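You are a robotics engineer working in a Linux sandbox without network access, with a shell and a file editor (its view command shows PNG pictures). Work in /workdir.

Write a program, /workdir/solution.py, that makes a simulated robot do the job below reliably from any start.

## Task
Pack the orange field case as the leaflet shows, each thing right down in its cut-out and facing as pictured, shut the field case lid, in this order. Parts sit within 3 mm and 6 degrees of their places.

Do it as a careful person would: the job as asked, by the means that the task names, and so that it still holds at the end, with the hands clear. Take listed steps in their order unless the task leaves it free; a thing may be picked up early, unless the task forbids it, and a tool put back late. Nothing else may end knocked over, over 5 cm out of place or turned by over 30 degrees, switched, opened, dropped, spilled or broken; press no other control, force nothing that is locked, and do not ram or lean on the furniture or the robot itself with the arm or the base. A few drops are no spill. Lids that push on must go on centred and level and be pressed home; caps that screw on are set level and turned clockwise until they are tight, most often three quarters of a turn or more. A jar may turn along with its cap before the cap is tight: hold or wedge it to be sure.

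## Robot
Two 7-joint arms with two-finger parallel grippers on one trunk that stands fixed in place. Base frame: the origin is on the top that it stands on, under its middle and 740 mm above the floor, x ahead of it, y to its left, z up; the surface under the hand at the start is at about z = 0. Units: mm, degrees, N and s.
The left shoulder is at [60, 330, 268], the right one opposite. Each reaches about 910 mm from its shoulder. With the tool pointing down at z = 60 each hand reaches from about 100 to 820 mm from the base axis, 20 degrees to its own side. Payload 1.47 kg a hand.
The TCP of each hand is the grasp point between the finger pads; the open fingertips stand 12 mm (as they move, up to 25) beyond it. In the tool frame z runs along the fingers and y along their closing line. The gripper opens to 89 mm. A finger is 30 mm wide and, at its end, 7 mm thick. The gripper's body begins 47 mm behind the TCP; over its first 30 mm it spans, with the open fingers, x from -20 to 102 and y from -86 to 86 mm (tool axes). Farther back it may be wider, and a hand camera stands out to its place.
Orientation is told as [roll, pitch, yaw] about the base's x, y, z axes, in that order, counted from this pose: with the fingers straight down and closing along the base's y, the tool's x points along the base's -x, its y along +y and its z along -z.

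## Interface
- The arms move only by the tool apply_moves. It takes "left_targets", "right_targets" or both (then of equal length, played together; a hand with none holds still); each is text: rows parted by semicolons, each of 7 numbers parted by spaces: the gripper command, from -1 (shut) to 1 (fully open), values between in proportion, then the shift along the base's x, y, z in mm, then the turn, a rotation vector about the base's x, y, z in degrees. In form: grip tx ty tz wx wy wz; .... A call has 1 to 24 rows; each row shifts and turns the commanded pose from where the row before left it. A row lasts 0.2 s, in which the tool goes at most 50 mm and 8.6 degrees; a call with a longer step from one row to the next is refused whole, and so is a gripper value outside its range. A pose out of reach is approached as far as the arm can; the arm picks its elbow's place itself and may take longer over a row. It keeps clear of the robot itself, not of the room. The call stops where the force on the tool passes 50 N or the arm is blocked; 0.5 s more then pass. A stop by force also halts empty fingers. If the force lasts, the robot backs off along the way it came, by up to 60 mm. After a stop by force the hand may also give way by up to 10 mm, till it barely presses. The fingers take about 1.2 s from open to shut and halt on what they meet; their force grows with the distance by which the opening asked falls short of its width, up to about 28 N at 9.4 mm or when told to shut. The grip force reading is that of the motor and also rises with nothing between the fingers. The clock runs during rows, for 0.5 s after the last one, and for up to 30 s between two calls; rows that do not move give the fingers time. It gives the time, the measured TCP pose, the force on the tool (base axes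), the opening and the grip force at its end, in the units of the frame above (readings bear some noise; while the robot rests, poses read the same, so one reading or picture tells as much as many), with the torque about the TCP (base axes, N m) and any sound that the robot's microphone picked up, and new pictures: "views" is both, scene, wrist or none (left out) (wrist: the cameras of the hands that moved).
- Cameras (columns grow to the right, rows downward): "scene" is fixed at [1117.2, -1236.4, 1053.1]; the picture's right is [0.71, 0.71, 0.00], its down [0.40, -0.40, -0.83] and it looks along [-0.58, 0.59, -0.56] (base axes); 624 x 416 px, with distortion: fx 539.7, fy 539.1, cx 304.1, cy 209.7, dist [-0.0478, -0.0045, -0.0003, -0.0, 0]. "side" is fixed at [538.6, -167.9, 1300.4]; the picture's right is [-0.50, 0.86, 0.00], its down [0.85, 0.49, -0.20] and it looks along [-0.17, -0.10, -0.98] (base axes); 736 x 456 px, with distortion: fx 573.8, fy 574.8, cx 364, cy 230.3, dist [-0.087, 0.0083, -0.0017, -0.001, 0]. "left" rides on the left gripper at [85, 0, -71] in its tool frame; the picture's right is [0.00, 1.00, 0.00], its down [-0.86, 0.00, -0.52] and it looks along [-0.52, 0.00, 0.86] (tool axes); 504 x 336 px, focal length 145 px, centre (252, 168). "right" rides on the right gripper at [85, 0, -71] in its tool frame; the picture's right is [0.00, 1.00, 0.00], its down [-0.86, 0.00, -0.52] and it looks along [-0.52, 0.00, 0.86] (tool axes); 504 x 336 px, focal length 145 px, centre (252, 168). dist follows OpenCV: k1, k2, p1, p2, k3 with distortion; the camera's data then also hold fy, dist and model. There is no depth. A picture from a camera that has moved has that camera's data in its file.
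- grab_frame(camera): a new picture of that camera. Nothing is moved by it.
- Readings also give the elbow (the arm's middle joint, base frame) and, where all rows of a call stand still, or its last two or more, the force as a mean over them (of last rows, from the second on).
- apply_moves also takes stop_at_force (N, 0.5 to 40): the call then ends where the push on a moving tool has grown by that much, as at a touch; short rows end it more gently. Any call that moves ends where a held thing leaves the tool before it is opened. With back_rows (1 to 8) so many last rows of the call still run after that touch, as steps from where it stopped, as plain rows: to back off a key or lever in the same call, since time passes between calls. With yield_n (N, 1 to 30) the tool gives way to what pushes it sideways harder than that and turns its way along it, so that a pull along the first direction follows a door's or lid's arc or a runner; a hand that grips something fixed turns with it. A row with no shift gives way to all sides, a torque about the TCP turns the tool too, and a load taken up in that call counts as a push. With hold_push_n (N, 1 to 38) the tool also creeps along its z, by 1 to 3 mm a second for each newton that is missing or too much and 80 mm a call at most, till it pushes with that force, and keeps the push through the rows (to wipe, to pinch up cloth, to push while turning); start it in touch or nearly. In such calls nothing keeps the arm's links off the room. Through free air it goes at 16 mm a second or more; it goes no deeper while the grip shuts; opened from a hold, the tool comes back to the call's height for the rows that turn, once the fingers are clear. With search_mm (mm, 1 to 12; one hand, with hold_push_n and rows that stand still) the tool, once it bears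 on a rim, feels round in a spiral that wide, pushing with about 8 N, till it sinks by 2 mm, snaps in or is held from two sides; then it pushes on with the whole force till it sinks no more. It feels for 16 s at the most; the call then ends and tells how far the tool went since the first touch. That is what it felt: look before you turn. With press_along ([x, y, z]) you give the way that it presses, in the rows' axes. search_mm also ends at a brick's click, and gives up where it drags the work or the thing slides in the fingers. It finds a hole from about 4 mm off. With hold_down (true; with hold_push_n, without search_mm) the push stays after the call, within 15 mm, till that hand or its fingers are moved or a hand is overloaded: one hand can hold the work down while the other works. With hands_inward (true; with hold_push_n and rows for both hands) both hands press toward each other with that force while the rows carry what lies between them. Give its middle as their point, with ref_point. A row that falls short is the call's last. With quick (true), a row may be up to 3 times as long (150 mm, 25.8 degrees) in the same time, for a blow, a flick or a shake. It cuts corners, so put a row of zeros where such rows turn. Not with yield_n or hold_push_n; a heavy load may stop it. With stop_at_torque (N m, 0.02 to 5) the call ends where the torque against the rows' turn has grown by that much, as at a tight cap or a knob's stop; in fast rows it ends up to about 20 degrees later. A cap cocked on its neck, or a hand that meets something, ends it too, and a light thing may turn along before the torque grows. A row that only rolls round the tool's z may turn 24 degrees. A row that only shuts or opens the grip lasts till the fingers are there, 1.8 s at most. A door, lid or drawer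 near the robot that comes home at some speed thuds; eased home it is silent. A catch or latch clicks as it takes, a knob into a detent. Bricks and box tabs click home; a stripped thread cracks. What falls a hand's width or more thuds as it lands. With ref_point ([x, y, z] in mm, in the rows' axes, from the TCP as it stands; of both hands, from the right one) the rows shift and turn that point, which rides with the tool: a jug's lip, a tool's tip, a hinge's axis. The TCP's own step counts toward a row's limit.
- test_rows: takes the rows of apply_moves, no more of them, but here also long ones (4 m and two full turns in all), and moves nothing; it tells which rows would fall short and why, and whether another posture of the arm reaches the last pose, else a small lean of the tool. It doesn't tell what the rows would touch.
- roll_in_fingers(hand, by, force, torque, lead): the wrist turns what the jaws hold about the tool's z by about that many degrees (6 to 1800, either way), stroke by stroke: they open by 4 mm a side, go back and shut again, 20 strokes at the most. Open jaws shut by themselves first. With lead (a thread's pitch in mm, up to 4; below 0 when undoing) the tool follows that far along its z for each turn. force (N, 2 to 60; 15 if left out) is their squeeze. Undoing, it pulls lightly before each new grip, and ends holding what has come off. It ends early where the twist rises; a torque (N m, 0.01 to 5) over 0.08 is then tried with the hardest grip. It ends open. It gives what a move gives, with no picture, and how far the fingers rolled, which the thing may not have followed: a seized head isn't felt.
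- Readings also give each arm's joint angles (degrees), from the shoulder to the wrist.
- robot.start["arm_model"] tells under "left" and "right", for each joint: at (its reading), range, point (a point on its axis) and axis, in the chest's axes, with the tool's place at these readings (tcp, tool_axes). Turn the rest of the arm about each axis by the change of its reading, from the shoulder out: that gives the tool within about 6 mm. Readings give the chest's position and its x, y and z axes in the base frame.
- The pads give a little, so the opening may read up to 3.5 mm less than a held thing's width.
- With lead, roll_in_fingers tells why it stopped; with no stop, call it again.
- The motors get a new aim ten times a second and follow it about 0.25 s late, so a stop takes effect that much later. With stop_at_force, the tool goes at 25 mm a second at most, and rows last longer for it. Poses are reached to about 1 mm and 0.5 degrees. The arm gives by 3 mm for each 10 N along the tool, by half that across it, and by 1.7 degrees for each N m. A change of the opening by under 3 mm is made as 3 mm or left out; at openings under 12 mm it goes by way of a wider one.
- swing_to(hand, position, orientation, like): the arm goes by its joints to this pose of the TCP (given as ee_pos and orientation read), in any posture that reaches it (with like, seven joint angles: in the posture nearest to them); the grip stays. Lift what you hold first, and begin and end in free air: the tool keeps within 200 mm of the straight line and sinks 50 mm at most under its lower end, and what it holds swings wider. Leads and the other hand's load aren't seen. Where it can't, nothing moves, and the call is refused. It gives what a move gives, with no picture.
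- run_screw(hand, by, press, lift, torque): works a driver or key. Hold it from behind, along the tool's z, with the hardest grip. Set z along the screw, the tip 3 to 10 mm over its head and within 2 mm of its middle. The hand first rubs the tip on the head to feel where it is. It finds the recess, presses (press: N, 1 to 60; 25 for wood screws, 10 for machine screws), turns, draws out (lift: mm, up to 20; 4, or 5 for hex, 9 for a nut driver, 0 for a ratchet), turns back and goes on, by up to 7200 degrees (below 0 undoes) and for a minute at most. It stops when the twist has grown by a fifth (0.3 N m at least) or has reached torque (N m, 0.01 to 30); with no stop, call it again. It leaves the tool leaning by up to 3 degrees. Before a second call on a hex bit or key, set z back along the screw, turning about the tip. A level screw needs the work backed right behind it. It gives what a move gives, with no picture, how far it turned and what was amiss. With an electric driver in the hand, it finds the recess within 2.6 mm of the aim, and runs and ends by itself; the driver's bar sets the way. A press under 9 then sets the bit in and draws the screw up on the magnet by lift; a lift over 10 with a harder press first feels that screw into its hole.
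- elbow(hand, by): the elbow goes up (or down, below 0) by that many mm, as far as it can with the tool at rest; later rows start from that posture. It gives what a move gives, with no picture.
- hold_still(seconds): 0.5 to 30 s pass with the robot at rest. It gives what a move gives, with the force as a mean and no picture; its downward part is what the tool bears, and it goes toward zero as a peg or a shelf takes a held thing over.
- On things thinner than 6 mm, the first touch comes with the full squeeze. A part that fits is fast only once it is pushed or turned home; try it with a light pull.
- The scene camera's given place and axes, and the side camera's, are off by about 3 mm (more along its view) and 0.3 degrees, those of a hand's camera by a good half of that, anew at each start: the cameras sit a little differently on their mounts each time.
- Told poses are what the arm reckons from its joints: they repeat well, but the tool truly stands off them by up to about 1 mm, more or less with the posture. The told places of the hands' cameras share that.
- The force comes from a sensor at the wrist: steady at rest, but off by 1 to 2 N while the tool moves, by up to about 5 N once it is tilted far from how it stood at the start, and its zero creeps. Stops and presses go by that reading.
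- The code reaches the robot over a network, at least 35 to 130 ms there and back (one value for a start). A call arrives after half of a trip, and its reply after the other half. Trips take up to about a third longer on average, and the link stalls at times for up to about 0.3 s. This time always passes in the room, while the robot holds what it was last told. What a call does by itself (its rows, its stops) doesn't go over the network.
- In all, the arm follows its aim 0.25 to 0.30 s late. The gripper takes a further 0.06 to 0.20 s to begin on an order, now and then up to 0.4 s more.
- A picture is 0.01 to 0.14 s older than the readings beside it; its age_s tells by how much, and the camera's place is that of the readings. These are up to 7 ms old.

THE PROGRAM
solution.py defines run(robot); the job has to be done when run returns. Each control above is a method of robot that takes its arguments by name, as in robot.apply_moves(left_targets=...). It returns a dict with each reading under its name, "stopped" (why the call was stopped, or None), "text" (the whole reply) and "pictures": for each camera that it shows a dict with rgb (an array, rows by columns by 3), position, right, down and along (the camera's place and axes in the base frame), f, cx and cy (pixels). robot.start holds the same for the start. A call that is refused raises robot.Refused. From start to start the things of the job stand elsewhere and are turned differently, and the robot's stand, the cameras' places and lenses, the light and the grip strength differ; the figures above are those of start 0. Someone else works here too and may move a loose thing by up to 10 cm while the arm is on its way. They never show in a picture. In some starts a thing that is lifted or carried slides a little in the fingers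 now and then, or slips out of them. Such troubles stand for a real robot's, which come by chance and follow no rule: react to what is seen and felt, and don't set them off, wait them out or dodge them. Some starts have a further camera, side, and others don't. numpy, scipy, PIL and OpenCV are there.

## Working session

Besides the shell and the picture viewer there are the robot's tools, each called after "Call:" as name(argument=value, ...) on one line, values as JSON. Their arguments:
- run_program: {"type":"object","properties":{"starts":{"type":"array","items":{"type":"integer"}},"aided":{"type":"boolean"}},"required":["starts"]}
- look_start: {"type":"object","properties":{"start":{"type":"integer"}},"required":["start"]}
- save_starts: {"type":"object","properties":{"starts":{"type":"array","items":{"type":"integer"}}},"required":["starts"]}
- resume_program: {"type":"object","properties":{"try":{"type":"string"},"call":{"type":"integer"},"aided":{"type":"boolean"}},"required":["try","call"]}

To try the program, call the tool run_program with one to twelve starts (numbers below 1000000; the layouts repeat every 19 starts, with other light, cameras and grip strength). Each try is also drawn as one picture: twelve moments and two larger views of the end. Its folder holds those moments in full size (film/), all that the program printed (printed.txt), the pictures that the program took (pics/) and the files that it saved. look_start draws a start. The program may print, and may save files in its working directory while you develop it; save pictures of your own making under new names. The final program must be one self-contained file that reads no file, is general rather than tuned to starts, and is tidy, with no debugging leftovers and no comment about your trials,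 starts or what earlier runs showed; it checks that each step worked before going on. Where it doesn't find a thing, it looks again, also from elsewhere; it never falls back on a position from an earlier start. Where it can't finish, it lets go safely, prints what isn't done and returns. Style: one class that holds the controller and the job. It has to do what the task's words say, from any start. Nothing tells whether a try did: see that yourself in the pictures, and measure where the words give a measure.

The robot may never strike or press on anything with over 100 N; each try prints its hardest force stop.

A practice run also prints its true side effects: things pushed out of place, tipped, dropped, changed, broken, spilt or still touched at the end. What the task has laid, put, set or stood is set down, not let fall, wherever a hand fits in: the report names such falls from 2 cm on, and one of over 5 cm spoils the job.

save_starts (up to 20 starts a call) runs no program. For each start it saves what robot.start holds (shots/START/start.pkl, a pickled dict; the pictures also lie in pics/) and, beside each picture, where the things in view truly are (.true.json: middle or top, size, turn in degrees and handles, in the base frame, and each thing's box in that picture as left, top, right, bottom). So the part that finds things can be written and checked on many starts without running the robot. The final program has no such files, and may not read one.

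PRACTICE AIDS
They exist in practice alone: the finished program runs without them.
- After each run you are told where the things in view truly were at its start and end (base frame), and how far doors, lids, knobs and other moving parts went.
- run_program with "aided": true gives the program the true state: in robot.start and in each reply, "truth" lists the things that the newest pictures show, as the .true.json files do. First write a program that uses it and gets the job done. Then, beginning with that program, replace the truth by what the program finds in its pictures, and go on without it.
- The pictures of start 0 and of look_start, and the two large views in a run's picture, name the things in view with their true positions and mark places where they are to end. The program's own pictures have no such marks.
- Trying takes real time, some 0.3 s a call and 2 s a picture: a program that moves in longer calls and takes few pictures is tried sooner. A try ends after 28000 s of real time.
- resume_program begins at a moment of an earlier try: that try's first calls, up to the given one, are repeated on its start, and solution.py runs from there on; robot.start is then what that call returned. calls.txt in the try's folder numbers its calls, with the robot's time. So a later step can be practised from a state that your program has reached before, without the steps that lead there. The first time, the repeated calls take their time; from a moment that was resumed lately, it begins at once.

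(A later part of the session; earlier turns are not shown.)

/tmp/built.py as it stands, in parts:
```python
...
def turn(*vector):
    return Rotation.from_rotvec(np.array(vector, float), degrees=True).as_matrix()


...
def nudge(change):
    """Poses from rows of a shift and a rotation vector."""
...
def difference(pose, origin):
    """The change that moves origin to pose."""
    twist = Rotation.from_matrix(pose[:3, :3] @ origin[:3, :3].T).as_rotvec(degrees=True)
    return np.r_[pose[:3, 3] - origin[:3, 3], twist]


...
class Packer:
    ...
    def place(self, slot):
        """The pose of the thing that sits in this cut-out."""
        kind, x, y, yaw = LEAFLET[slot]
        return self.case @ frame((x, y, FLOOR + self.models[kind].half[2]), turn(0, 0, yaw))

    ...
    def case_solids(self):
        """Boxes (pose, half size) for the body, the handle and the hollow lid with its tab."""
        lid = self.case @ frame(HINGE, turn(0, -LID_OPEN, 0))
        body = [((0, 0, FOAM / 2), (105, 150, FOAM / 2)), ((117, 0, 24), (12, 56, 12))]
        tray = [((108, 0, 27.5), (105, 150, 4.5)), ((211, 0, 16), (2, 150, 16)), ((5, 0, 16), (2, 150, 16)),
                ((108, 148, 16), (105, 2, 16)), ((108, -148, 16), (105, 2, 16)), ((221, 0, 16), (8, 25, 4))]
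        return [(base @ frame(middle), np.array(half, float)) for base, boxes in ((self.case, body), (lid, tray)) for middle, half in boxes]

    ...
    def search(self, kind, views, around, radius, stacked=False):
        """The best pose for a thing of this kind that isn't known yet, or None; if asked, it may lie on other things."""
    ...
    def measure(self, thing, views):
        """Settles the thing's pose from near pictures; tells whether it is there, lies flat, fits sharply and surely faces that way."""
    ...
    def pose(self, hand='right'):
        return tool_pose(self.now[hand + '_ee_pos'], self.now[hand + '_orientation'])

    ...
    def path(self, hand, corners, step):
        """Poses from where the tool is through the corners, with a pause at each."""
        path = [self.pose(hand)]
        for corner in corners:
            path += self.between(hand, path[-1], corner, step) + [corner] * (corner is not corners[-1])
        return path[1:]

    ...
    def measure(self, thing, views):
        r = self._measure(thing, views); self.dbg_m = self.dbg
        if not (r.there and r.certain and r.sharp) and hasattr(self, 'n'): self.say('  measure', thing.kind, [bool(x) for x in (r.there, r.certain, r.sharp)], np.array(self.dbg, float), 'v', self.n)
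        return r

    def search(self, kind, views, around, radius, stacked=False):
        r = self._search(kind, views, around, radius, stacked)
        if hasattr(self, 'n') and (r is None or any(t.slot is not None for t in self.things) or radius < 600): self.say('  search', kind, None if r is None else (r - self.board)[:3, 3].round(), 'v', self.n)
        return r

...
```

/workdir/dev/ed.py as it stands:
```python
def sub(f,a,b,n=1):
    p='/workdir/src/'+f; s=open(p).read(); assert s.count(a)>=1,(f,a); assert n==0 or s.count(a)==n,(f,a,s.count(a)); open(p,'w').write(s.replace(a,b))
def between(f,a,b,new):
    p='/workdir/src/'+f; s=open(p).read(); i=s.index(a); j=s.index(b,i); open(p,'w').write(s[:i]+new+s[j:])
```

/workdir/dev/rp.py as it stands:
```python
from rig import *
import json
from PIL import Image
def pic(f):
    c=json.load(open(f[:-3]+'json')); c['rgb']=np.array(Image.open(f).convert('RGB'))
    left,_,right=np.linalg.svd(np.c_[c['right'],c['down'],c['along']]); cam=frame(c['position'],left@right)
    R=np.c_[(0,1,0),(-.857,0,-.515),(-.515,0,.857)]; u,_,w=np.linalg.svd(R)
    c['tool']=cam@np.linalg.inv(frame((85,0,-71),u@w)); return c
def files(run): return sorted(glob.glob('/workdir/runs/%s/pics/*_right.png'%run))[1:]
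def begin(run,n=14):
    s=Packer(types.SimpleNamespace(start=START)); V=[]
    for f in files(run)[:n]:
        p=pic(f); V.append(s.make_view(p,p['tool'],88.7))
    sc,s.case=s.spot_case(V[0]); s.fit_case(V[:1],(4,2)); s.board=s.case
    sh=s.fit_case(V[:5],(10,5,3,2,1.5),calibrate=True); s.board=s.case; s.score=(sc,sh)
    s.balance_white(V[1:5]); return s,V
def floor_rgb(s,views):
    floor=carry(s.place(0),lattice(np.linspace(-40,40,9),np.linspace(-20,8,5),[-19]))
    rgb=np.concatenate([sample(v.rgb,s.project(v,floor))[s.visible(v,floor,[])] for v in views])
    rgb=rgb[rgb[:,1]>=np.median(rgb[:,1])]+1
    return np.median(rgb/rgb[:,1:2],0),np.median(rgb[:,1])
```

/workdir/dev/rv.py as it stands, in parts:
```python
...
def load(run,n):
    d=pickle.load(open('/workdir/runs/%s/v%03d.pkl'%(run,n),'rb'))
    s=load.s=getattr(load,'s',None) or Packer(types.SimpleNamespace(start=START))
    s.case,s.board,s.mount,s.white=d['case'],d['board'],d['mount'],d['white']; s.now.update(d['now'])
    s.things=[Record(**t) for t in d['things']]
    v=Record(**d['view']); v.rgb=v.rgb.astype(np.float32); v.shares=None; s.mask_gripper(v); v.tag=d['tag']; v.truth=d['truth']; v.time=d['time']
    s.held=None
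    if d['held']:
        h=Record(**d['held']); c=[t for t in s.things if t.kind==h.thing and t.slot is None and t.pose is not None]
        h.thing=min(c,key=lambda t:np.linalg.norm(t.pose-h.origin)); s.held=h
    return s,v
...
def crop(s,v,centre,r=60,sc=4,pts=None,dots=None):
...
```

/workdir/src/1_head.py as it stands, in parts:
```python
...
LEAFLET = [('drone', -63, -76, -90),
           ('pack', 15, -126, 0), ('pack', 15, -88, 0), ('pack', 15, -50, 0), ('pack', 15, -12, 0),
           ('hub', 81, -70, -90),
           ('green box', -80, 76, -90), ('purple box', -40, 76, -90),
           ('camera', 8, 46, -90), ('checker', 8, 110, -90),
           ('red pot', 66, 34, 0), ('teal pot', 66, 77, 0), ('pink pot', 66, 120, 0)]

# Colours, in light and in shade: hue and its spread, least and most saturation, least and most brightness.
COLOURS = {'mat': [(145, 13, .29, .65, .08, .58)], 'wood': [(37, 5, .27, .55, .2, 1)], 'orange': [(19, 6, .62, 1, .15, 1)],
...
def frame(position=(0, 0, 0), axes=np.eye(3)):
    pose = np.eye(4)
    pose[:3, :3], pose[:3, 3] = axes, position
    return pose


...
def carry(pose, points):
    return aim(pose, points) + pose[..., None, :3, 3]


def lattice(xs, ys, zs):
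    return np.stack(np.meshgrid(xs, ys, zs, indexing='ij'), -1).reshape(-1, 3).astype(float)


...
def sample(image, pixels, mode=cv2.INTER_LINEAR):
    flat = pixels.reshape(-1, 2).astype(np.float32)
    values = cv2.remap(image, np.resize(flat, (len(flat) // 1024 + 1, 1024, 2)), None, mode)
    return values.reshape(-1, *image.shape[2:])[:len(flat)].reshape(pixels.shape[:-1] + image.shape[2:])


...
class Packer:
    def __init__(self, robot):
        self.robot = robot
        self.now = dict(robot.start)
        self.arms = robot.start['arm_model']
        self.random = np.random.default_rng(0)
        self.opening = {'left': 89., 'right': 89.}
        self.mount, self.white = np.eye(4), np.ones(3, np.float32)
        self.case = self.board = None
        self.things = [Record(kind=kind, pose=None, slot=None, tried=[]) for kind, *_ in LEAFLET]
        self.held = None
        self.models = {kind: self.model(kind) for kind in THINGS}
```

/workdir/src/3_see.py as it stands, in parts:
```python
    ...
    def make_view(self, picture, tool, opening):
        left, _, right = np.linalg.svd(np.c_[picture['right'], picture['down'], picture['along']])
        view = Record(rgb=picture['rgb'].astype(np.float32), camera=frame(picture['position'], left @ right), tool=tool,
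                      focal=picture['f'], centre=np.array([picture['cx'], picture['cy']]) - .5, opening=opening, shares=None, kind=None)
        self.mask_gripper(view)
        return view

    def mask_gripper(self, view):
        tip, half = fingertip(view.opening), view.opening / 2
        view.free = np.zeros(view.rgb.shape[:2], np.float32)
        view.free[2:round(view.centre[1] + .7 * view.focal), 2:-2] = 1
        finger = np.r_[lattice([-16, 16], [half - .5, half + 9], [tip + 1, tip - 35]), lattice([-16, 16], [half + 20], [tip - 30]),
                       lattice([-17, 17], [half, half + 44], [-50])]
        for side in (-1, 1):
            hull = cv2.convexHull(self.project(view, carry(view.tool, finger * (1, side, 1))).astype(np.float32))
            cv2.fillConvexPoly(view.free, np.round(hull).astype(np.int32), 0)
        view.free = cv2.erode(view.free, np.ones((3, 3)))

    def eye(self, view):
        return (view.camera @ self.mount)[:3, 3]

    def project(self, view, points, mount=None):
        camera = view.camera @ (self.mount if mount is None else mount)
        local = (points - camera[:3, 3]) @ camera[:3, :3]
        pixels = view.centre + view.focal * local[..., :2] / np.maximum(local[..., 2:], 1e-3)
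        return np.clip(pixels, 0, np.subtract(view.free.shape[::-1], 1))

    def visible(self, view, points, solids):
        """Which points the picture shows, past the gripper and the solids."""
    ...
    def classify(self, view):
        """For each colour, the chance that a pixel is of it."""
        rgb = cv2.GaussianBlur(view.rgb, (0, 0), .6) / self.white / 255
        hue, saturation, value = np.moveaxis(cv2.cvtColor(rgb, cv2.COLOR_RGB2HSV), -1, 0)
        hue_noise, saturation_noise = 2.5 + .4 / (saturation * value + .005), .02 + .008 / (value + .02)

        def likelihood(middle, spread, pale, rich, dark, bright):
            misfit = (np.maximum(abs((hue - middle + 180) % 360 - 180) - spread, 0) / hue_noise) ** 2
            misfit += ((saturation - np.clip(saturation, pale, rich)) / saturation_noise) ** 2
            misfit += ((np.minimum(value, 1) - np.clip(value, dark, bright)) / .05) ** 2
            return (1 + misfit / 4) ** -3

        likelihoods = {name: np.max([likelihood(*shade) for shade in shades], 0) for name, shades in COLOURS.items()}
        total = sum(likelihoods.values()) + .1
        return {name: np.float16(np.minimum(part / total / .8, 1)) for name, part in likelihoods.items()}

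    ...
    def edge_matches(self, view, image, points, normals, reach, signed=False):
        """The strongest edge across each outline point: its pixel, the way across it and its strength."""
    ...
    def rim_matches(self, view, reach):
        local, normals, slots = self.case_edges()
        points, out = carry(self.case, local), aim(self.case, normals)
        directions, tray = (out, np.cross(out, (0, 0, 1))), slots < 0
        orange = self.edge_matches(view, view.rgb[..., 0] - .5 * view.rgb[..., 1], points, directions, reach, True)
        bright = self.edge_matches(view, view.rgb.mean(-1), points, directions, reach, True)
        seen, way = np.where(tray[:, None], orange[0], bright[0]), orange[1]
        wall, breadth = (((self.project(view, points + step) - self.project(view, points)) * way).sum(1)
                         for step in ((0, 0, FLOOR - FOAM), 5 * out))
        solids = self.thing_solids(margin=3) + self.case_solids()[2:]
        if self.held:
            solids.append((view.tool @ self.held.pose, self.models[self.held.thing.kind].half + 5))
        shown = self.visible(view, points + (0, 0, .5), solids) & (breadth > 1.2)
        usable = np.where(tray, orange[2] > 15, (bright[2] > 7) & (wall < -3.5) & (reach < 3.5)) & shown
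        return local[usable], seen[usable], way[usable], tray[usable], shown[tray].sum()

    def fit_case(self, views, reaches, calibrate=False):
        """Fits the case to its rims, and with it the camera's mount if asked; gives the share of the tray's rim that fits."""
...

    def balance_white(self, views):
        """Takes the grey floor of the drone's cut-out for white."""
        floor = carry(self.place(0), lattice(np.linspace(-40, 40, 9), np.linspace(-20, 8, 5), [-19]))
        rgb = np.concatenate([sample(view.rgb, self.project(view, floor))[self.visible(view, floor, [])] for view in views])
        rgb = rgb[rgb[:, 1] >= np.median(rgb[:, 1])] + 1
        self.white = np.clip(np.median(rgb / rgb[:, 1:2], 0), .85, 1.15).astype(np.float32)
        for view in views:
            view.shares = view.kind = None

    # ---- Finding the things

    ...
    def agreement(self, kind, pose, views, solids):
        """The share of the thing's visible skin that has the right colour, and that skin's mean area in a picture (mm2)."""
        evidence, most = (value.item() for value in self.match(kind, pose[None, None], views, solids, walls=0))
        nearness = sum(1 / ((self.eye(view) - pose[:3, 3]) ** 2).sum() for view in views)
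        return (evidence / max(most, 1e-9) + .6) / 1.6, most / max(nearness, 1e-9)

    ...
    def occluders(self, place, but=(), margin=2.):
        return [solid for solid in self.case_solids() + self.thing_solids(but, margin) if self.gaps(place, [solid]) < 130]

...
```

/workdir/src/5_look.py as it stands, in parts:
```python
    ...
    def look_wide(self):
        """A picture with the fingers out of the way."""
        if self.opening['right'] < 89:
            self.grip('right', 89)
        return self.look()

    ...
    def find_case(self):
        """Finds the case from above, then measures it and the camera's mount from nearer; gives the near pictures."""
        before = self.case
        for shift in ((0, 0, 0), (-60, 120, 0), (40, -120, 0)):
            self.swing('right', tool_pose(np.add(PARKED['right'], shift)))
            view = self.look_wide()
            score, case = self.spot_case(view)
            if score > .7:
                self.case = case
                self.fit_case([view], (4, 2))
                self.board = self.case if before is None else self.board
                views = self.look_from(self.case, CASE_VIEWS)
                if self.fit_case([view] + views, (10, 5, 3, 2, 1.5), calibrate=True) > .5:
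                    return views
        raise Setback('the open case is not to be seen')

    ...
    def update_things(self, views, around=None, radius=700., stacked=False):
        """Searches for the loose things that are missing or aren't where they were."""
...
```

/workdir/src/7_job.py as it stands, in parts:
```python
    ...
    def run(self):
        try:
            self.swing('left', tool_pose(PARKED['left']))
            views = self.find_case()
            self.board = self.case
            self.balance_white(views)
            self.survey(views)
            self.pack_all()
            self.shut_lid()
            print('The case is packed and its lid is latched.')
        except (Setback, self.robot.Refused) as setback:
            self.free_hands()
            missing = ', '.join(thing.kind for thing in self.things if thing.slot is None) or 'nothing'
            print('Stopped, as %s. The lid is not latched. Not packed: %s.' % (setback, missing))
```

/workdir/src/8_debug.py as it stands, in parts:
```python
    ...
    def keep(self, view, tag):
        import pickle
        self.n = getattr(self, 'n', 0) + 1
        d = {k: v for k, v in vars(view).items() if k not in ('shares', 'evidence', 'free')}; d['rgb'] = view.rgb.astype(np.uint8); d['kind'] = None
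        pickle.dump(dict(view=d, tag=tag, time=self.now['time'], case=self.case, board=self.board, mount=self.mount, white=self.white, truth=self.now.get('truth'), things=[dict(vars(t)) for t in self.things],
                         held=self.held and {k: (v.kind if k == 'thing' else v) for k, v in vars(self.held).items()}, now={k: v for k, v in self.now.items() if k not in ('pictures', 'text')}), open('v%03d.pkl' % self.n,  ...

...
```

```bash
cd /workdir/dev; cp -r ../src ../src_v7; cat > /tmp/x.py <<'E'
from ed import *
f='3_see.py'
between(f,"        view = Record(rgb=picture","    def mask_gripper",'''        view = Record(raw=picture['rgb'].astype(np.float32), camera=frame(picture['position'], left @ right), tool=tool,
                      focal=picture['f'], centre=np.array([picture['cx'], picture['cy']]) - .5, opening=opening)
        self.develop(view)
        self.mask_gripper(view)
        return view

    def develop(self, view):
        """Takes the camera's cast and exposure out of the picture."""
        view.rgb, view.shares, view.kind = view.raw / self.gains, None, None

''')
between(f,"        rgb = cv2.GaussianBlur(view.rgb, (0, 0), .6) / self.white / 255","        def likelihood",'''        rgb = cv2.GaussianBlur(view.rgb, (0, 0), .6) / 255
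        hue, saturation, value = np.moveaxis(cv2.cvtColor(rgb, cv2.COLOR_RGB2HSV), -1, 0)
        hue_noise, saturation_noise = 2.5 + .4 / (saturation * value + .005), .02 + .008 / (value + .02)

''')
between(f,"    def balance_white(","    # ---- Finding the things",'''    def balance_roughly(self, view):
        """Takes the cast from the gripper's body, at the foot of the picture."""
        height, width = view.free.shape
        tint = np.median(view.raw[-height // 10:, 2 * width // 5:3 * width // 5], (0, 1)) / GRIPPER_GREY
        self.gains = np.float32(tint / tint.mean())
        self.develop(view)

    def balance(self, views):
        """Takes the cast and the exposure from the pale floor of the drone's cut-out."""
        floor = carry(self.place(0), lattice(np.linspace(-40, 40, 9), np.linspace(-20, 8, 5), [-19]))
        raw = np.concatenate([sample(view.raw, self.project(view, floor))[self.visible(view, floor, [])] for view in views])
        self.gains = np.median(raw[raw[:, 1] >= np.median(raw[:, 1])], 0) / FLOOR_GREY
        for view in views:
            self.develop(view)

''')
sub('1_head.py',"self.mount, self.white = np.eye(4)","self.mount, self.gains = np.eye(4)")
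sub('1_head.py',"# Colours, in light and in shade","""# The greys by which the camera's cast and exposure are judged.
GRIPPER_GREY, FLOOR_GREY = (130, 120, 109), 195

# Colours, in light and in shade""")
sub('5_look.py',"""            view = self.look_wide()
            score, case""","""            view = self.look_wide()
            if before is None:
                self.balance_roughly(view)
            score, case""")
sub('7_job.py',"self.balance_white(views)","self.balance(views)")
sub('8_debug.py',"d['rgb'] = view.rgb.astype(np.uint8); d['kind'] = None","d['rgb'] = d.pop('raw').astype(np.uint8); d['kind'] = None")
sub('8_debug.py',"white=self.white","gains=self.gains")
E
PYTHONPATH=$PYTHONPATH:/workdir/dev python /tmp/x.py
sed -i 's/s.balance_white(/s.balance(/' rig.py rp.py
python - <<'E'
s=open('rv.py').read()
s=s.replace("s.case,s.board,s.mount,s.white=d['case'],d['board'],d['mount'],d['white'];","s.case,s.board,s.mount,s.gains=d['case'],d['board'],d['mount'],d.get('gains',d.get('white'));").replace("v.rgb=v.rgb.astype(np.float32); v.shares=None;","v.raw=v.rgb.astype(np.float32); s.develop(v);")
open('rv.py','w').write(s)
s=open('rp.py').read()
s=s.replace("def begin(run,n=14):","def begin(run,n=14,gain=1):").replace("p=pic(f); V.append(s.make_view(p,p['tool'],88.7))","p=pic(f); p['rgb']=np.clip(p['rgb']*np.array(gain),0,255).round(); V.append(s.make_view(p,p['tool'],88.7))\n        if len(V)==1: s.balance_roughly(V[0])").replace("s.balance(V[1:5]); return s,V","s.balance(V[1:5]); [s.develop(v) for v in V]; return s,V").replace("sample(v.rgb","sample(v.raw")
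open('rp.py','w').write(s)
E
cat > c1.py <<'E'
from rp import *
from multiprocessing import Pool
import os
cv2.setNumThreads(1)
G=[(1,1,1),(.63,1,1.33),(1.35,1,.7),(1.05,.78,.68),(1,.65,1),(.8,1.3,.8),(1.3,1,1.3),(.65,.65,.65),(1.35,1.35,1.35)]
def job(run):
    f='/tmp/found_%s.pkl'%run
    if not os.path.exists(f):
        s,V=begin(run); s.update_things(V[1:]); pickle.dump([(t.kind,t.pose) for t in s.things],open(f,'wb'))
    T=pickle.load(open(f,'rb')); o=[]
    for g in G:
        s,V=begin(run,14,g); s.things=[Record(kind=k,pose=p,slot=None) for k,p in T]; r=list(s.score)
        for t in s.things:
            if t.pose is None: r.append(0); continue
            near=sorted((v for v in V[1:] if s.visible(v,t.pose[None,:3,3],s.case_solids())[0]),key=lambda v:np.linalg.norm(s.eye(v)-t.pose[:3,3]))[:4]
            r.append(s.agreement(t.kind,t.pose,near,s.occluders(t.pose[:3,3],[t],4))[0])
        o.append(r)
    return o
if __name__=='__main__':
    runs=['024_start648210']+['023_start%d'%k for k in (1007,1008,1011,1012,1015,1018)]+['024_start%d'%k for k in (1021,1022)]
    with Pool(2) as p: R=np.array(p.map(job,runs,1))
    np.set_printoptions(linewidth=200); print('spot fit',[l[0] for l in LEAFLET]); print(runs[0],(100*R[0,0]).round().astype(int))
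    for i,g in enumerate(G): print('%-20s'%(g,),'mean',(100*R[1:,i].mean(0)).round().astype(int),'min',(100*R[1:,i].min(0)).round().astype(int))
E
export OMP_NUM_THREADS=1 OPENBLAS_NUM_THREADS=1; time python c1.py
```

```text
spot fit ['drone', 'pack', 'pack', 'pack', 'pack', 'hub', 'green box', 'purple box', 'camera', 'checker', 'red pot', 'teal pot', 'pink pot']
024_start648210 [121 100  70  90  89  91  92  93  70  93  84  81  94  81  98]
(1, 1, 1)            mean [129  98  71  91  91  92  92  93  79  95  85  82  87  92  95] min [113  83  66  86  89  89  90  90  66  92  79  76  80  86  84]
(0.63, 1, 1.33)      mean [129  98  63  91  92  92  92  88  68  93  84  76  87  86  86] min [113  83  39  86  88  88  87  63  48  89  77  55  79  59  39]
(1.35, 1, 0.7)       mean [124  98  63  80  80  80  80  83  73  82  84  66  86  90  72] min [103  88  36  11  10  12  12  54  65  52  78  54  80  79  37]
(1.05, 0.78, 0.68)   mean [124  98  70  90  90  91  91  92  78  94  85  81  86  91  93] min [110  82  66  86  86  87  87  87  66  92  78  76  80  86  75]
(1, 0.65, 1)         mean [126  98  71  90  90  91  91  92  78  95  85  82  86  91  95] min [111  84  66  86  85  85  86  87  66  92  79  76  80  86  83]
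(0.8, 1.3, 0.8)      mean [128  98  67  74  75  77  77  83  79  92  80  80  84  88  86] min [112  82  64  14  17  24  35  61  66  84  61  67  74  71  25]
(1.3, 1, 1.3)        mean [129  99  62  80  81  81  80  82  72  92  81  70  86  87  73] min [108  90  35  16  16  14  15  53  51  87  71  48  80  55  20]
(0.65, 0.65, 0.65)   mean [119  99  71  90  90  91  91  92  78  95  85  82  86  91  95] min [105  95  66  85  84  84  85  87  66  92  79  76  80  86  83]
(1.35, 1.35, 1.35)   mean [130  99  71  84  84  84  83  92  79  93  85  73  85  90  65] min [108  90  65  48  41  34  35  89  67  87  79  62  77  81   8]
real	5m33.419s
user	9m59.079s
sys	0m5.850s
```

```bash
cd /workdir/dev; cat > /tmp/x.py <<'E'
from ed import *
f='3_see.py'
sub(f,'''        """Takes the cast and the exposure from the pale floor of the drone's cut-out."""
''','''        """Takes the exposure from the pale floor of the drone's cut-out, and the cast too unless a channel has run over."""
''')
sub(f,'''        self.gains = np.median(raw[raw[:, 1] >= np.median(raw[:, 1])], 0) / FLOOR_GREY
''','''        pale = np.median(raw[raw[:, 1] >= np.median(raw[:, 1])], 0)
        self.gains = (pale if pale.max() < 248 else self.gains * (pale / self.gains).max()) / FLOOR_GREY
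''')
E
PYTHONPATH=$PYTHONPATH:/workdir/dev python /tmp/x.py; cat > /tmp/x.py <<'E'
from rp import *
import os
for d in sorted(glob.glob('/workdir/runs/02[34]_*')):
    run=os.path.basename(d); s,V=begin(run,5); a=(s.score,s.case[:2,3].round(1),difference(s.mount,np.eye(4)).round(1))
    if s.score[1]<.97:
        print(run,a,s.gains,s.gains.dtype,[v.rgb.dtype for v in V][:1])
        print('again',s.fit_case(V,(10,5,3,2,1.5),calibrate=True),s.case[:2,3].round(1),difference(s.mount,np.eye(4)).round(1))
        s,V=begin(run,5,.65); print('dim',s.score,s.case[:2,3].round(1),difference(s.mount,np.eye(4)).round(1))
        for v in V:
            l,se,w,t,n=s.rim_matches(v,1.5); r=((s.project(v,carry(s.case,l))-se)*w).sum(1); print(n,t.sum(),np.percentile(r[t],[5,25,50,75,95]).round(2))
E
export OMP_NUM_THREADS=1 OPENBLAS_NUM_THREADS=1; PYTHONPATH=$PYTHONPATH:/workdir/dev python /tmp/x.py
```

```text
023_start1012 ((np.float32(1.1602572), np.float64(0.8300907911802854)), array([ 321.1, -248.9]), array([-2.2,  0.4, -2.5,  0.1, -0. , -0. ])) [1.24 1.21 1.15] float32 [dtype('float32')]
again 1.0 [ 319.7 -250.1] [-0.9  1.3 -2.1  0.1 -0.  -0.1]
dim (np.float32(1.107203), np.float64(0.9467532467532468)) [ 319.7 -250.1] [-0.9  1.3 -2.1  0.1 -0.  -0.1]
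138 138 [0.23 0.39 0.55 0.64 0.72]
180 180 [0.19 0.28 0.39 0.5  0.57]
146 146 [0.34 0.41 0.5  0.62 0.75]
144 144 [0.3  0.43 0.57 0.66 0.75]
162 162 [0.39 0.46 0.54 0.59 0.67]
```

```bash
cd /workdir/dev; cat > /tmp/x.py <<'E'
from rp import *
import built,scipy.optimize as so
for nf in (15,60):
    def ls(f,x,**k):
        k['max_nfev']=nf; r=so.least_squares(f,x,**k); log.append('%d/%d/%.0f'%(r.nfev,r.status,r.cost)); return r
    built.least_squares=ls
    for run in ('023_start1012','023_start1007','023_start1009'):
        log=[]; t=time.time(); s,V=begin(run,5); print(nf,run,round(s.score[1],2),s.case[:2,3].round(1),difference(s.mount,np.eye(4)).round(1),log,round(time.time()-t,1))
E
export OMP_NUM_THREADS=1 OPENBLAS_NUM_THREADS=1; PYTHONPATH=$PYTHONPATH:/workdir/dev python /tmp/x.py
```

```text
15 023_start1012 0.83 [ 321.1 -248.9] [-2.2  0.4 -2.5  0.1 -0.  -0. ] ['10/2/6', '11/2/2', '15/0/304', '11/2/111', '8/2/269', '15/0/68', '15/0/8'] 1.9
15 023_start1007 1.0 [ 320.4 -250. ] [-0.3  1.1  0.6  0.1 -0.  -0.1] ['10/3/1', '8/2/0', '8/2/3', '8/2/4', '8/2/8', '8/2/7', '8/2/7'] 2.0
15 023_start1009 1.0 [ 420.1 -249.6] [-3.4 -0.5 -0.4 -0.2  0.2 -0. ] ['12/2/1', '9/2/1', '10/2/3', '10/2/3', '7/2/7', '9/2/7', '11/2/6'] 2.7
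60 023_start1012 0.83 [ 321.1 -249. ] [-2.1  0.4 -2.5  0.1 -0.  -0. ] ['10/2/6', '11/2/2', '20/2/302', '12/2/111', '11/2/269', '14/2/68', '15/2/9'] 2.0
60 023_start1007 1.0 [ 320.4 -250. ] [-0.3  1.1  0.6  0.1 -0.  -0.1] ['10/3/1', '8/2/0', '8/2/3', '8/2/4', '8/2/8', '8/2/7', '8/2/7'] 1.8
60 023_start1009 1.0 [ 420.1 -249.6] [-3.4 -0.5 -0.4 -0.2  0.2 -0. ] ['12/2/1', '9/2/1', '10/2/3', '10/2/3', '7/2/7', '9/2/7', '11/2/6'] 1.9
```

```bash
cd /workdir/dev; cat > /tmp/x.py <<'E'
from ed import *
sub('3_see.py',"""        orange = self.edge_matches(view, view.rgb[..., 0] - .5 * view.rgb[..., 1], points, directions, reach, True)
""","""        redness = view.rgb[..., 0] - (1 if reach > 3.5 else .5) * view.rgb[..., 1]
        orange = self.edge_matches(view, redness, points, directions, reach, True)
""")
E
PYTHONPATH=$PYTHONPATH:/workdir/dev python /tmp/x.py; cat > c2.py <<'E'
from rp import *
from multiprocessing import Pool
import os
cv2.setNumThreads(1)
G=[(1,1,1),(.63,1,1.33),(1.35,1,.7),(.65,.65,.65),(1.35,1.35,1.35)]
def job(run):
    o=[]
    for g in G:
        s,V=begin(run,5,g); c=s.case.copy(); r=[*s.score,np.linalg.norm(c[:2,3]-np.round(c[:2,3],-1))]
        s.case=c@nudge([7,-6,0,0,0,2.5]); ok=s.fit_case([V[1]],(12,6,3,2,1.5)); o.append(r+[ok,np.linalg.norm((s.case-c)[:2,3])])
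    return o
if __name__=='__main__':
    runs=[os.path.basename(d) for d in sorted(glob.glob('/workdir/runs/02[34]_*'))]
    with Pool(2) as p: R=np.array(p.map(job,runs,1))
    for i,g in enumerate(G): print(g,'min',R[:,i].min(0).round(2),'max',R[:,i].max(0).round(2))
E
export OMP_NUM_THREADS=1 OPENBLAS_NUM_THREADS=1; python c2.py
```

```text
(1, 1, 1) min [1.13 1.   0.2  1.   0.01] max [1.59 1.   1.05 1.   0.29]
(0.63, 1, 1.33) min [1.13 1.   0.2  1.   0.01] max [1.59 1.   1.05 1.   0.28]
(1.35, 1, 0.7) min [1.03 0.36 0.18 0.41 0.02] max [1.59 1.   3.54 1.   6.36]
(0.65, 0.65, 0.65) min [1.05 1.   0.2  1.   0.01] max [1.51 1.   1.05 1.   0.28]
(1.35, 1.35, 1.35) min [1.08 0.4  0.18 0.7  0.03] max [ 1.64  1.    2.32  1.   15.16]
```

View /workdir/runs/024_start1025/film.png

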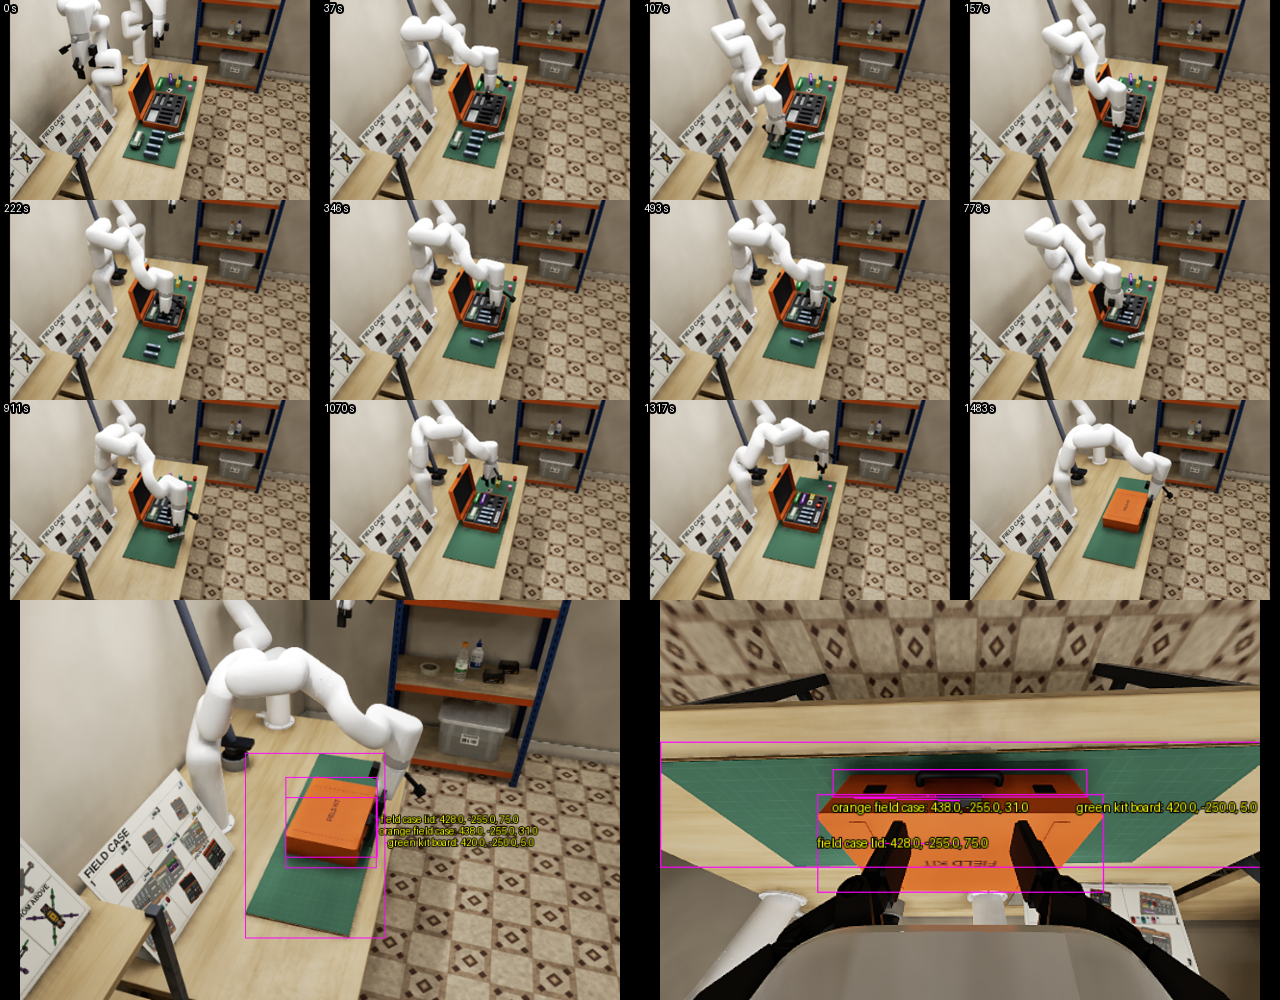

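```bash
cd /workdir/dev; cat > /tmp/x.py <<'E'
from rp import *
from PIL import ImageDraw
run='024_start1025'
C=[l.split() for l in open('/workdir/runs/%s/calls.txt'%run)]; T=[float(c[1]) for c in C if c[3]=='grab_frame']; N=[int(c[0]) for c in C if c[3]=='grab_frame']
fs=files(run); print(len(fs),len(T)); sel=[i for i,t in enumerate(T) if 255<t<470]; print([(i,N[i],T[i]) for i in sel])
W=Image.new('RGB',(300*5,220*((len(sel)+4)//5)))
for j,i in enumerate(sel):
    im=Image.open(fs[i]).crop((102,40,402,260)); ImageDraw.Draw(im).text((3,3),'%d %.0f'%(i,T[i]),fill=(0,255,255)); W.paste(im,(j%5*300,j//5*220))
W.save('/tmp/a.png')
E
PYTHONPATH=$PYTHONPATH:/workdir/dev python /tmp/x.py
```

```text
191 191
[(36, 181, 256.7), (37, 186, 264.5), (38, 193, 274.1), (39, 196, 278.2), (40, 199, 282.6), (41, 204, 292.1), (42, 223, 315.4), (43, 225, 317.9), (44, 227, 320.1), (45, 229, 322.4), (46, 231, 323.8), (47, 233, 326.9), (48, 236, 330.2), (49, 238, 332.1), (50, 241, 336.1), (51, 243, 337.7), (52, 247, 346.1), (53, 250, 350.4), (54, 253, 358.8), (55, 256, 369.5), (56, 264, 394.5), (57, 270, 402.5), (58, 274, 408.1), (59, 278, 413.5), (60, 281, 419.2), (61, 284, 429.0), (62, 288, 447.4), (63, 302, 466.0), (64, 304, 468.1)]
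```

View /tmp/a.png

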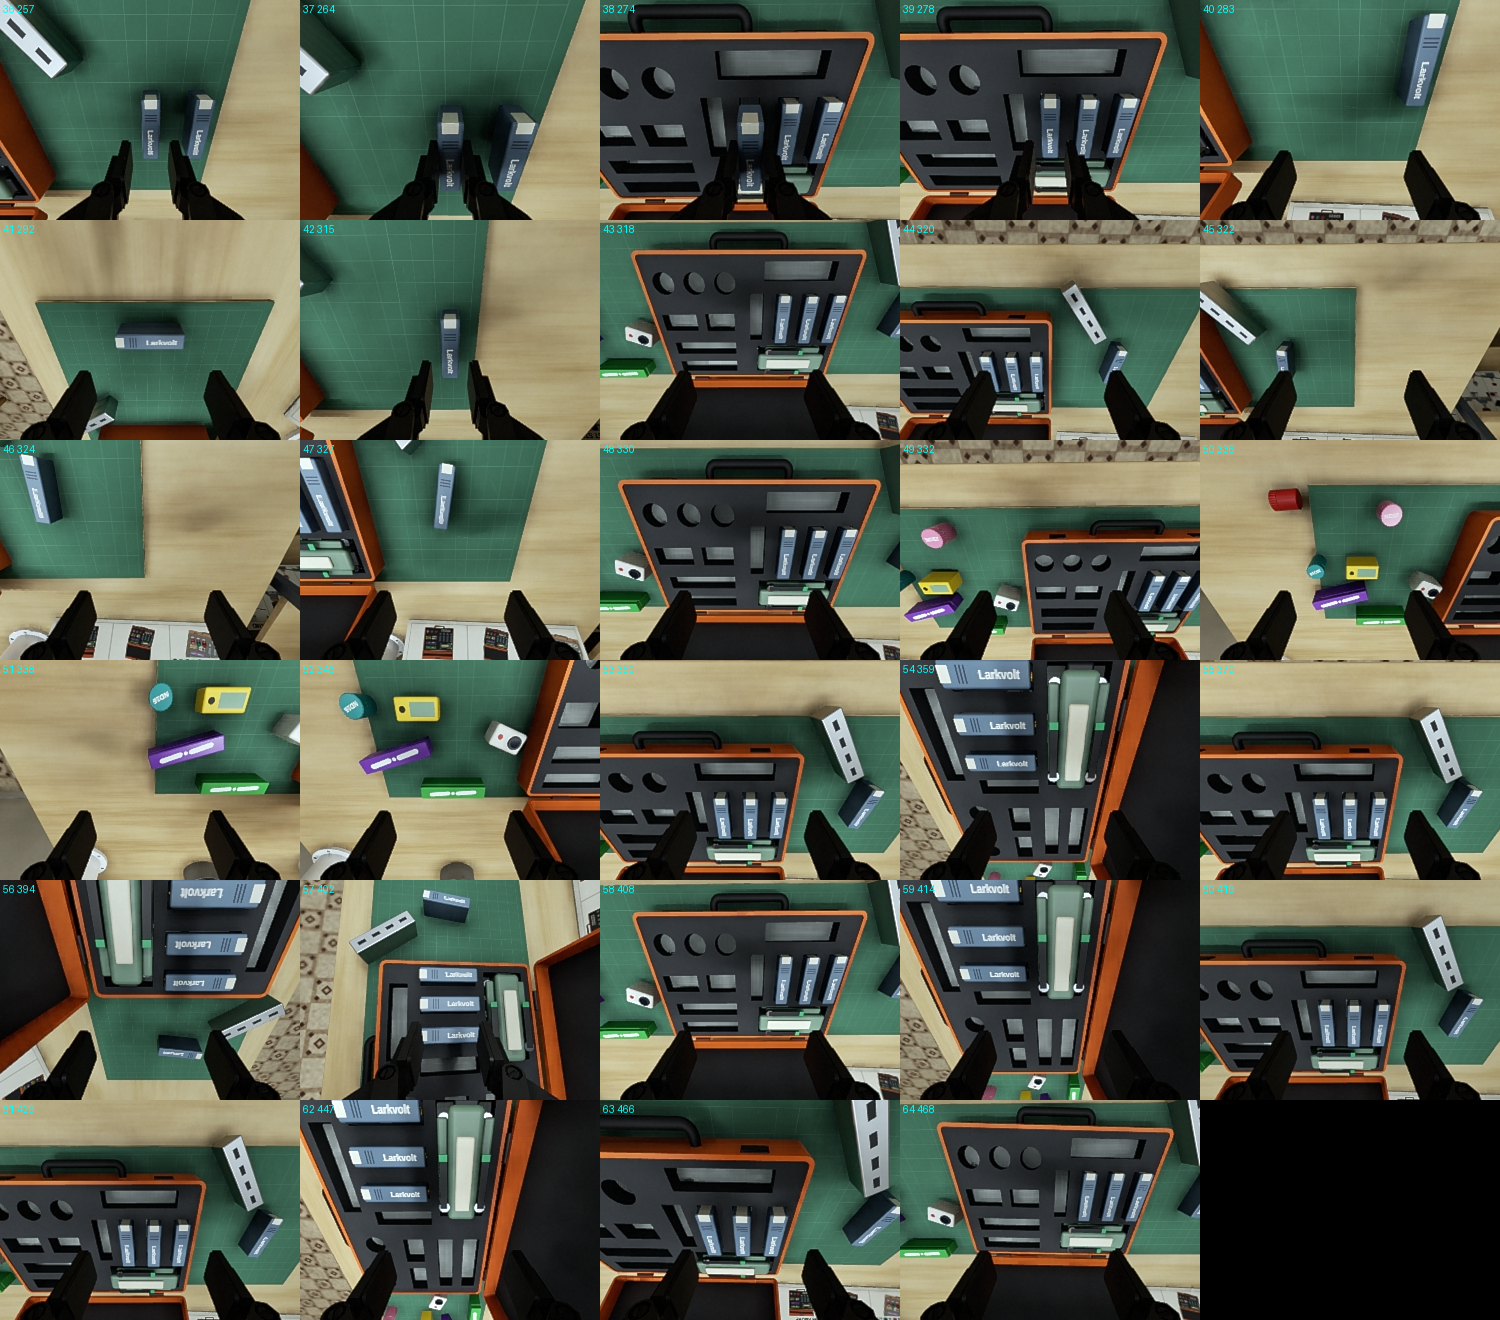

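```bash
cd /workdir/dev; cat > g2.py <<'E'
from rp import *
run='024_start1025'
s,V=begin(run); s.update_things(V[1:]); fs=files(run)
def vw(I,w=88.7): return [s.make_view(p,p['tool'],w) for p in (pic(fs[i]) for i in I)]
for k in range(4): s.things[k].slot=k; s.things[k].pose=s.place(k)
t=s.things[4]; t.pose=None
show=lambda P:((P-s.case)[:3,3].round().tolist(),P[2,:3].round(2).tolist(),P[:3,0].round(2).tolist())
p=s.search('pack',vw(range(43,52)),s.board[:2,3],820)
for d in s.dbg: print(d[1].round(),round(d[2],2),round(d[3]),show(d[4]))
print('->',show(p))
ph=s.case@frame((15,-88,66+9.5),turn(0,0,90)@turn(90,0,0))
for P in (p,ph):
  for I in ((52,53),(52,53,54),(52,53,54,55),(58,59),(58,59,60,61)):
    t.pose=P; r=s.measure(t,vw(I)); print(I,r.there,r.certain,r.sharp,np.round(r.dbg,2),show(r.pose))
E
export OMP_NUM_THREADS=1 OPENBLAS_NUM_THREADS=1; python g2.py; cat m1.py | cut -c1-260
```

```text
[ 450. -361.   66.] 0.77 2069 ([26.0, -73.0, 60.0], [0.0, 1.0, 0.0], [0.02, 1.0, 0.0])
-> ([26.0, -73.0, 60.0], [0.0, 1.0, 0.0], [0.02, 1.0, 0.0])
(52, 53) True False False [   0.67 1035.1     0.07    0.      0.      0.55] ([24.0, -88.0, 80.0], [0.01, 0.18, -0.98], [-0.03, -1.0, 0.01])
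(52, 53, 54) True False False [   0.72 2134.58    0.      1.      0.      0.43] ([25.0, -98.0, 61.0], [0.0, 1.0, 0.0], [-0.01, 1.0, 0.0])
(52, 53, 54, 55) True True False [   0.69 2113.31    0.76    0.      0.      0.44] ([14.0, -91.0, 77.0], [-0.0, 0.56, -0.83], [0.01, -1.0, -0.0])
(58, 59) False False False [   0.71 2534.09    0.      1.      0.      0.24] ([11.0, -69.0, 61.0], [0.0, 1.0, 0.0], [0.57, 0.82, 0.0])
(58, 59, 60, 61) True False False [   0.67 2282.15    0.17    0.     -0.07    0.36] ([20.0, -85.0, 80.0], [-0.01, -1.0, 0.05], [0.02, 1.0, -0.01])
(52, 53) True False False [   0.75 1117.31    0.04    0.      0.      0.45] ([32.0, -96.0, 55.0], [0.07, -0.21, -0.97], [0.03, 1.0, 0.07])
(52, 53, 54) True False False [   0.71 2128.75    0.06    0.     -0.05    0.42] ([16.0, -93.0, 73.0], [-0.01, 1.0, 0.06], [0.02, -1.0, -0.01])
(52, 53, 54, 55) True True False [   0.69 2118.83    0.37    0.      0.      0.4 ] ([14.0, -91.0, 77.0], [0.0, 0.57, -0.82], [0.02, -1.0, 0.0])
(58, 59) True False False [   0.68 2346.58    0.03    0.      0.      0.39] ([11.0, -83.0, 85.0], [0.21, 0.97, -0.08], [0.06, 0.98, 0.21])
(58, 59, 60, 61) False True False [   0.65 2265.54    0.32    0.     -0.07    0.48] ([24.0, -85.0, 84.0], [0.0, -1.0, 0.05], [0.0, 1.0, 0.0])
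from rv import *
from multiprocessing import Pool
cv2.setNumThreads(1)
import os
I=pickle.load(open("/tmp/inst%s.pkl"%os.environ.get("SET",""),"rb"))
def inst(i):
    run,ns,kind,at=I[i]
    s,v=load(run,ns[-1]); first=load(run,ns[0])[1]
    V=[load(run,n)[1] for n in ns]; s,_=load(run,ns[0])
    th=min((t for t in s.loose() if t.kind==kind and t.pose is not None),key=lambda t:np.linalg.norm((t.pose-s.board)[:3,3]-at))
    s.off=s.board[:3,3]-np.round(s.board[:3,3],-1); s.random=np.random.default_rng(i)
    return s,V,th,true_of(s,V,kind,th.pose)
def job(i):
    try: s,V,th,t=inst(i)
    except ValueError: return None
    t0=time.time()
    r=s.measure(th,V); r=(r.there,r.certain,r.sharp); d,dt,dy=err(s,t,th.kind,th.pose)
    return i,th.kind,t['tilt'],[bool(x) for x in r],d,dt,dy,s.dbg,getattr(s,'dbg2',()),(np.array(t['centre'])-s.board[:3,3]).round(),time.time()-t0
if __name__=='__main__':
    sel=eval(sys.argv[1]) if len(sys.argv)>1 else range(len(I))
    with Pool(2) as p: R=[r for r in p.imap(job,sel) if r]
    pickle.dump(R,open('/tmp/m1.pkl','wb'))
    f=lambda x:np.round(np.array(x,float),2).tolist()
    for i,kind,tilt,r,d,dt,dy,dbg,dbg2,at,_ in R:
        lean=4<tilt%90<86
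        if lean or np.linalg.norm(d)>2.3 or abs(dt)>3 or (tilt<45 and abs(dy)>3) or not all(r) or len(sys.argv)>2:
            print(i,I[i][0][2:],kind,'T',tilt,f(at),''.join('ny'[x] for x in r),'err',np.round(d,1).tolist(),round(dt),round(dy) if tilt<45 else '',f(dbg),f(dbg2))
    print(len(R),np.percentile([np.linalg.norm(r[4]) for r in R],[50,90,99]),np.mean([r[-1] for r in R]))
```

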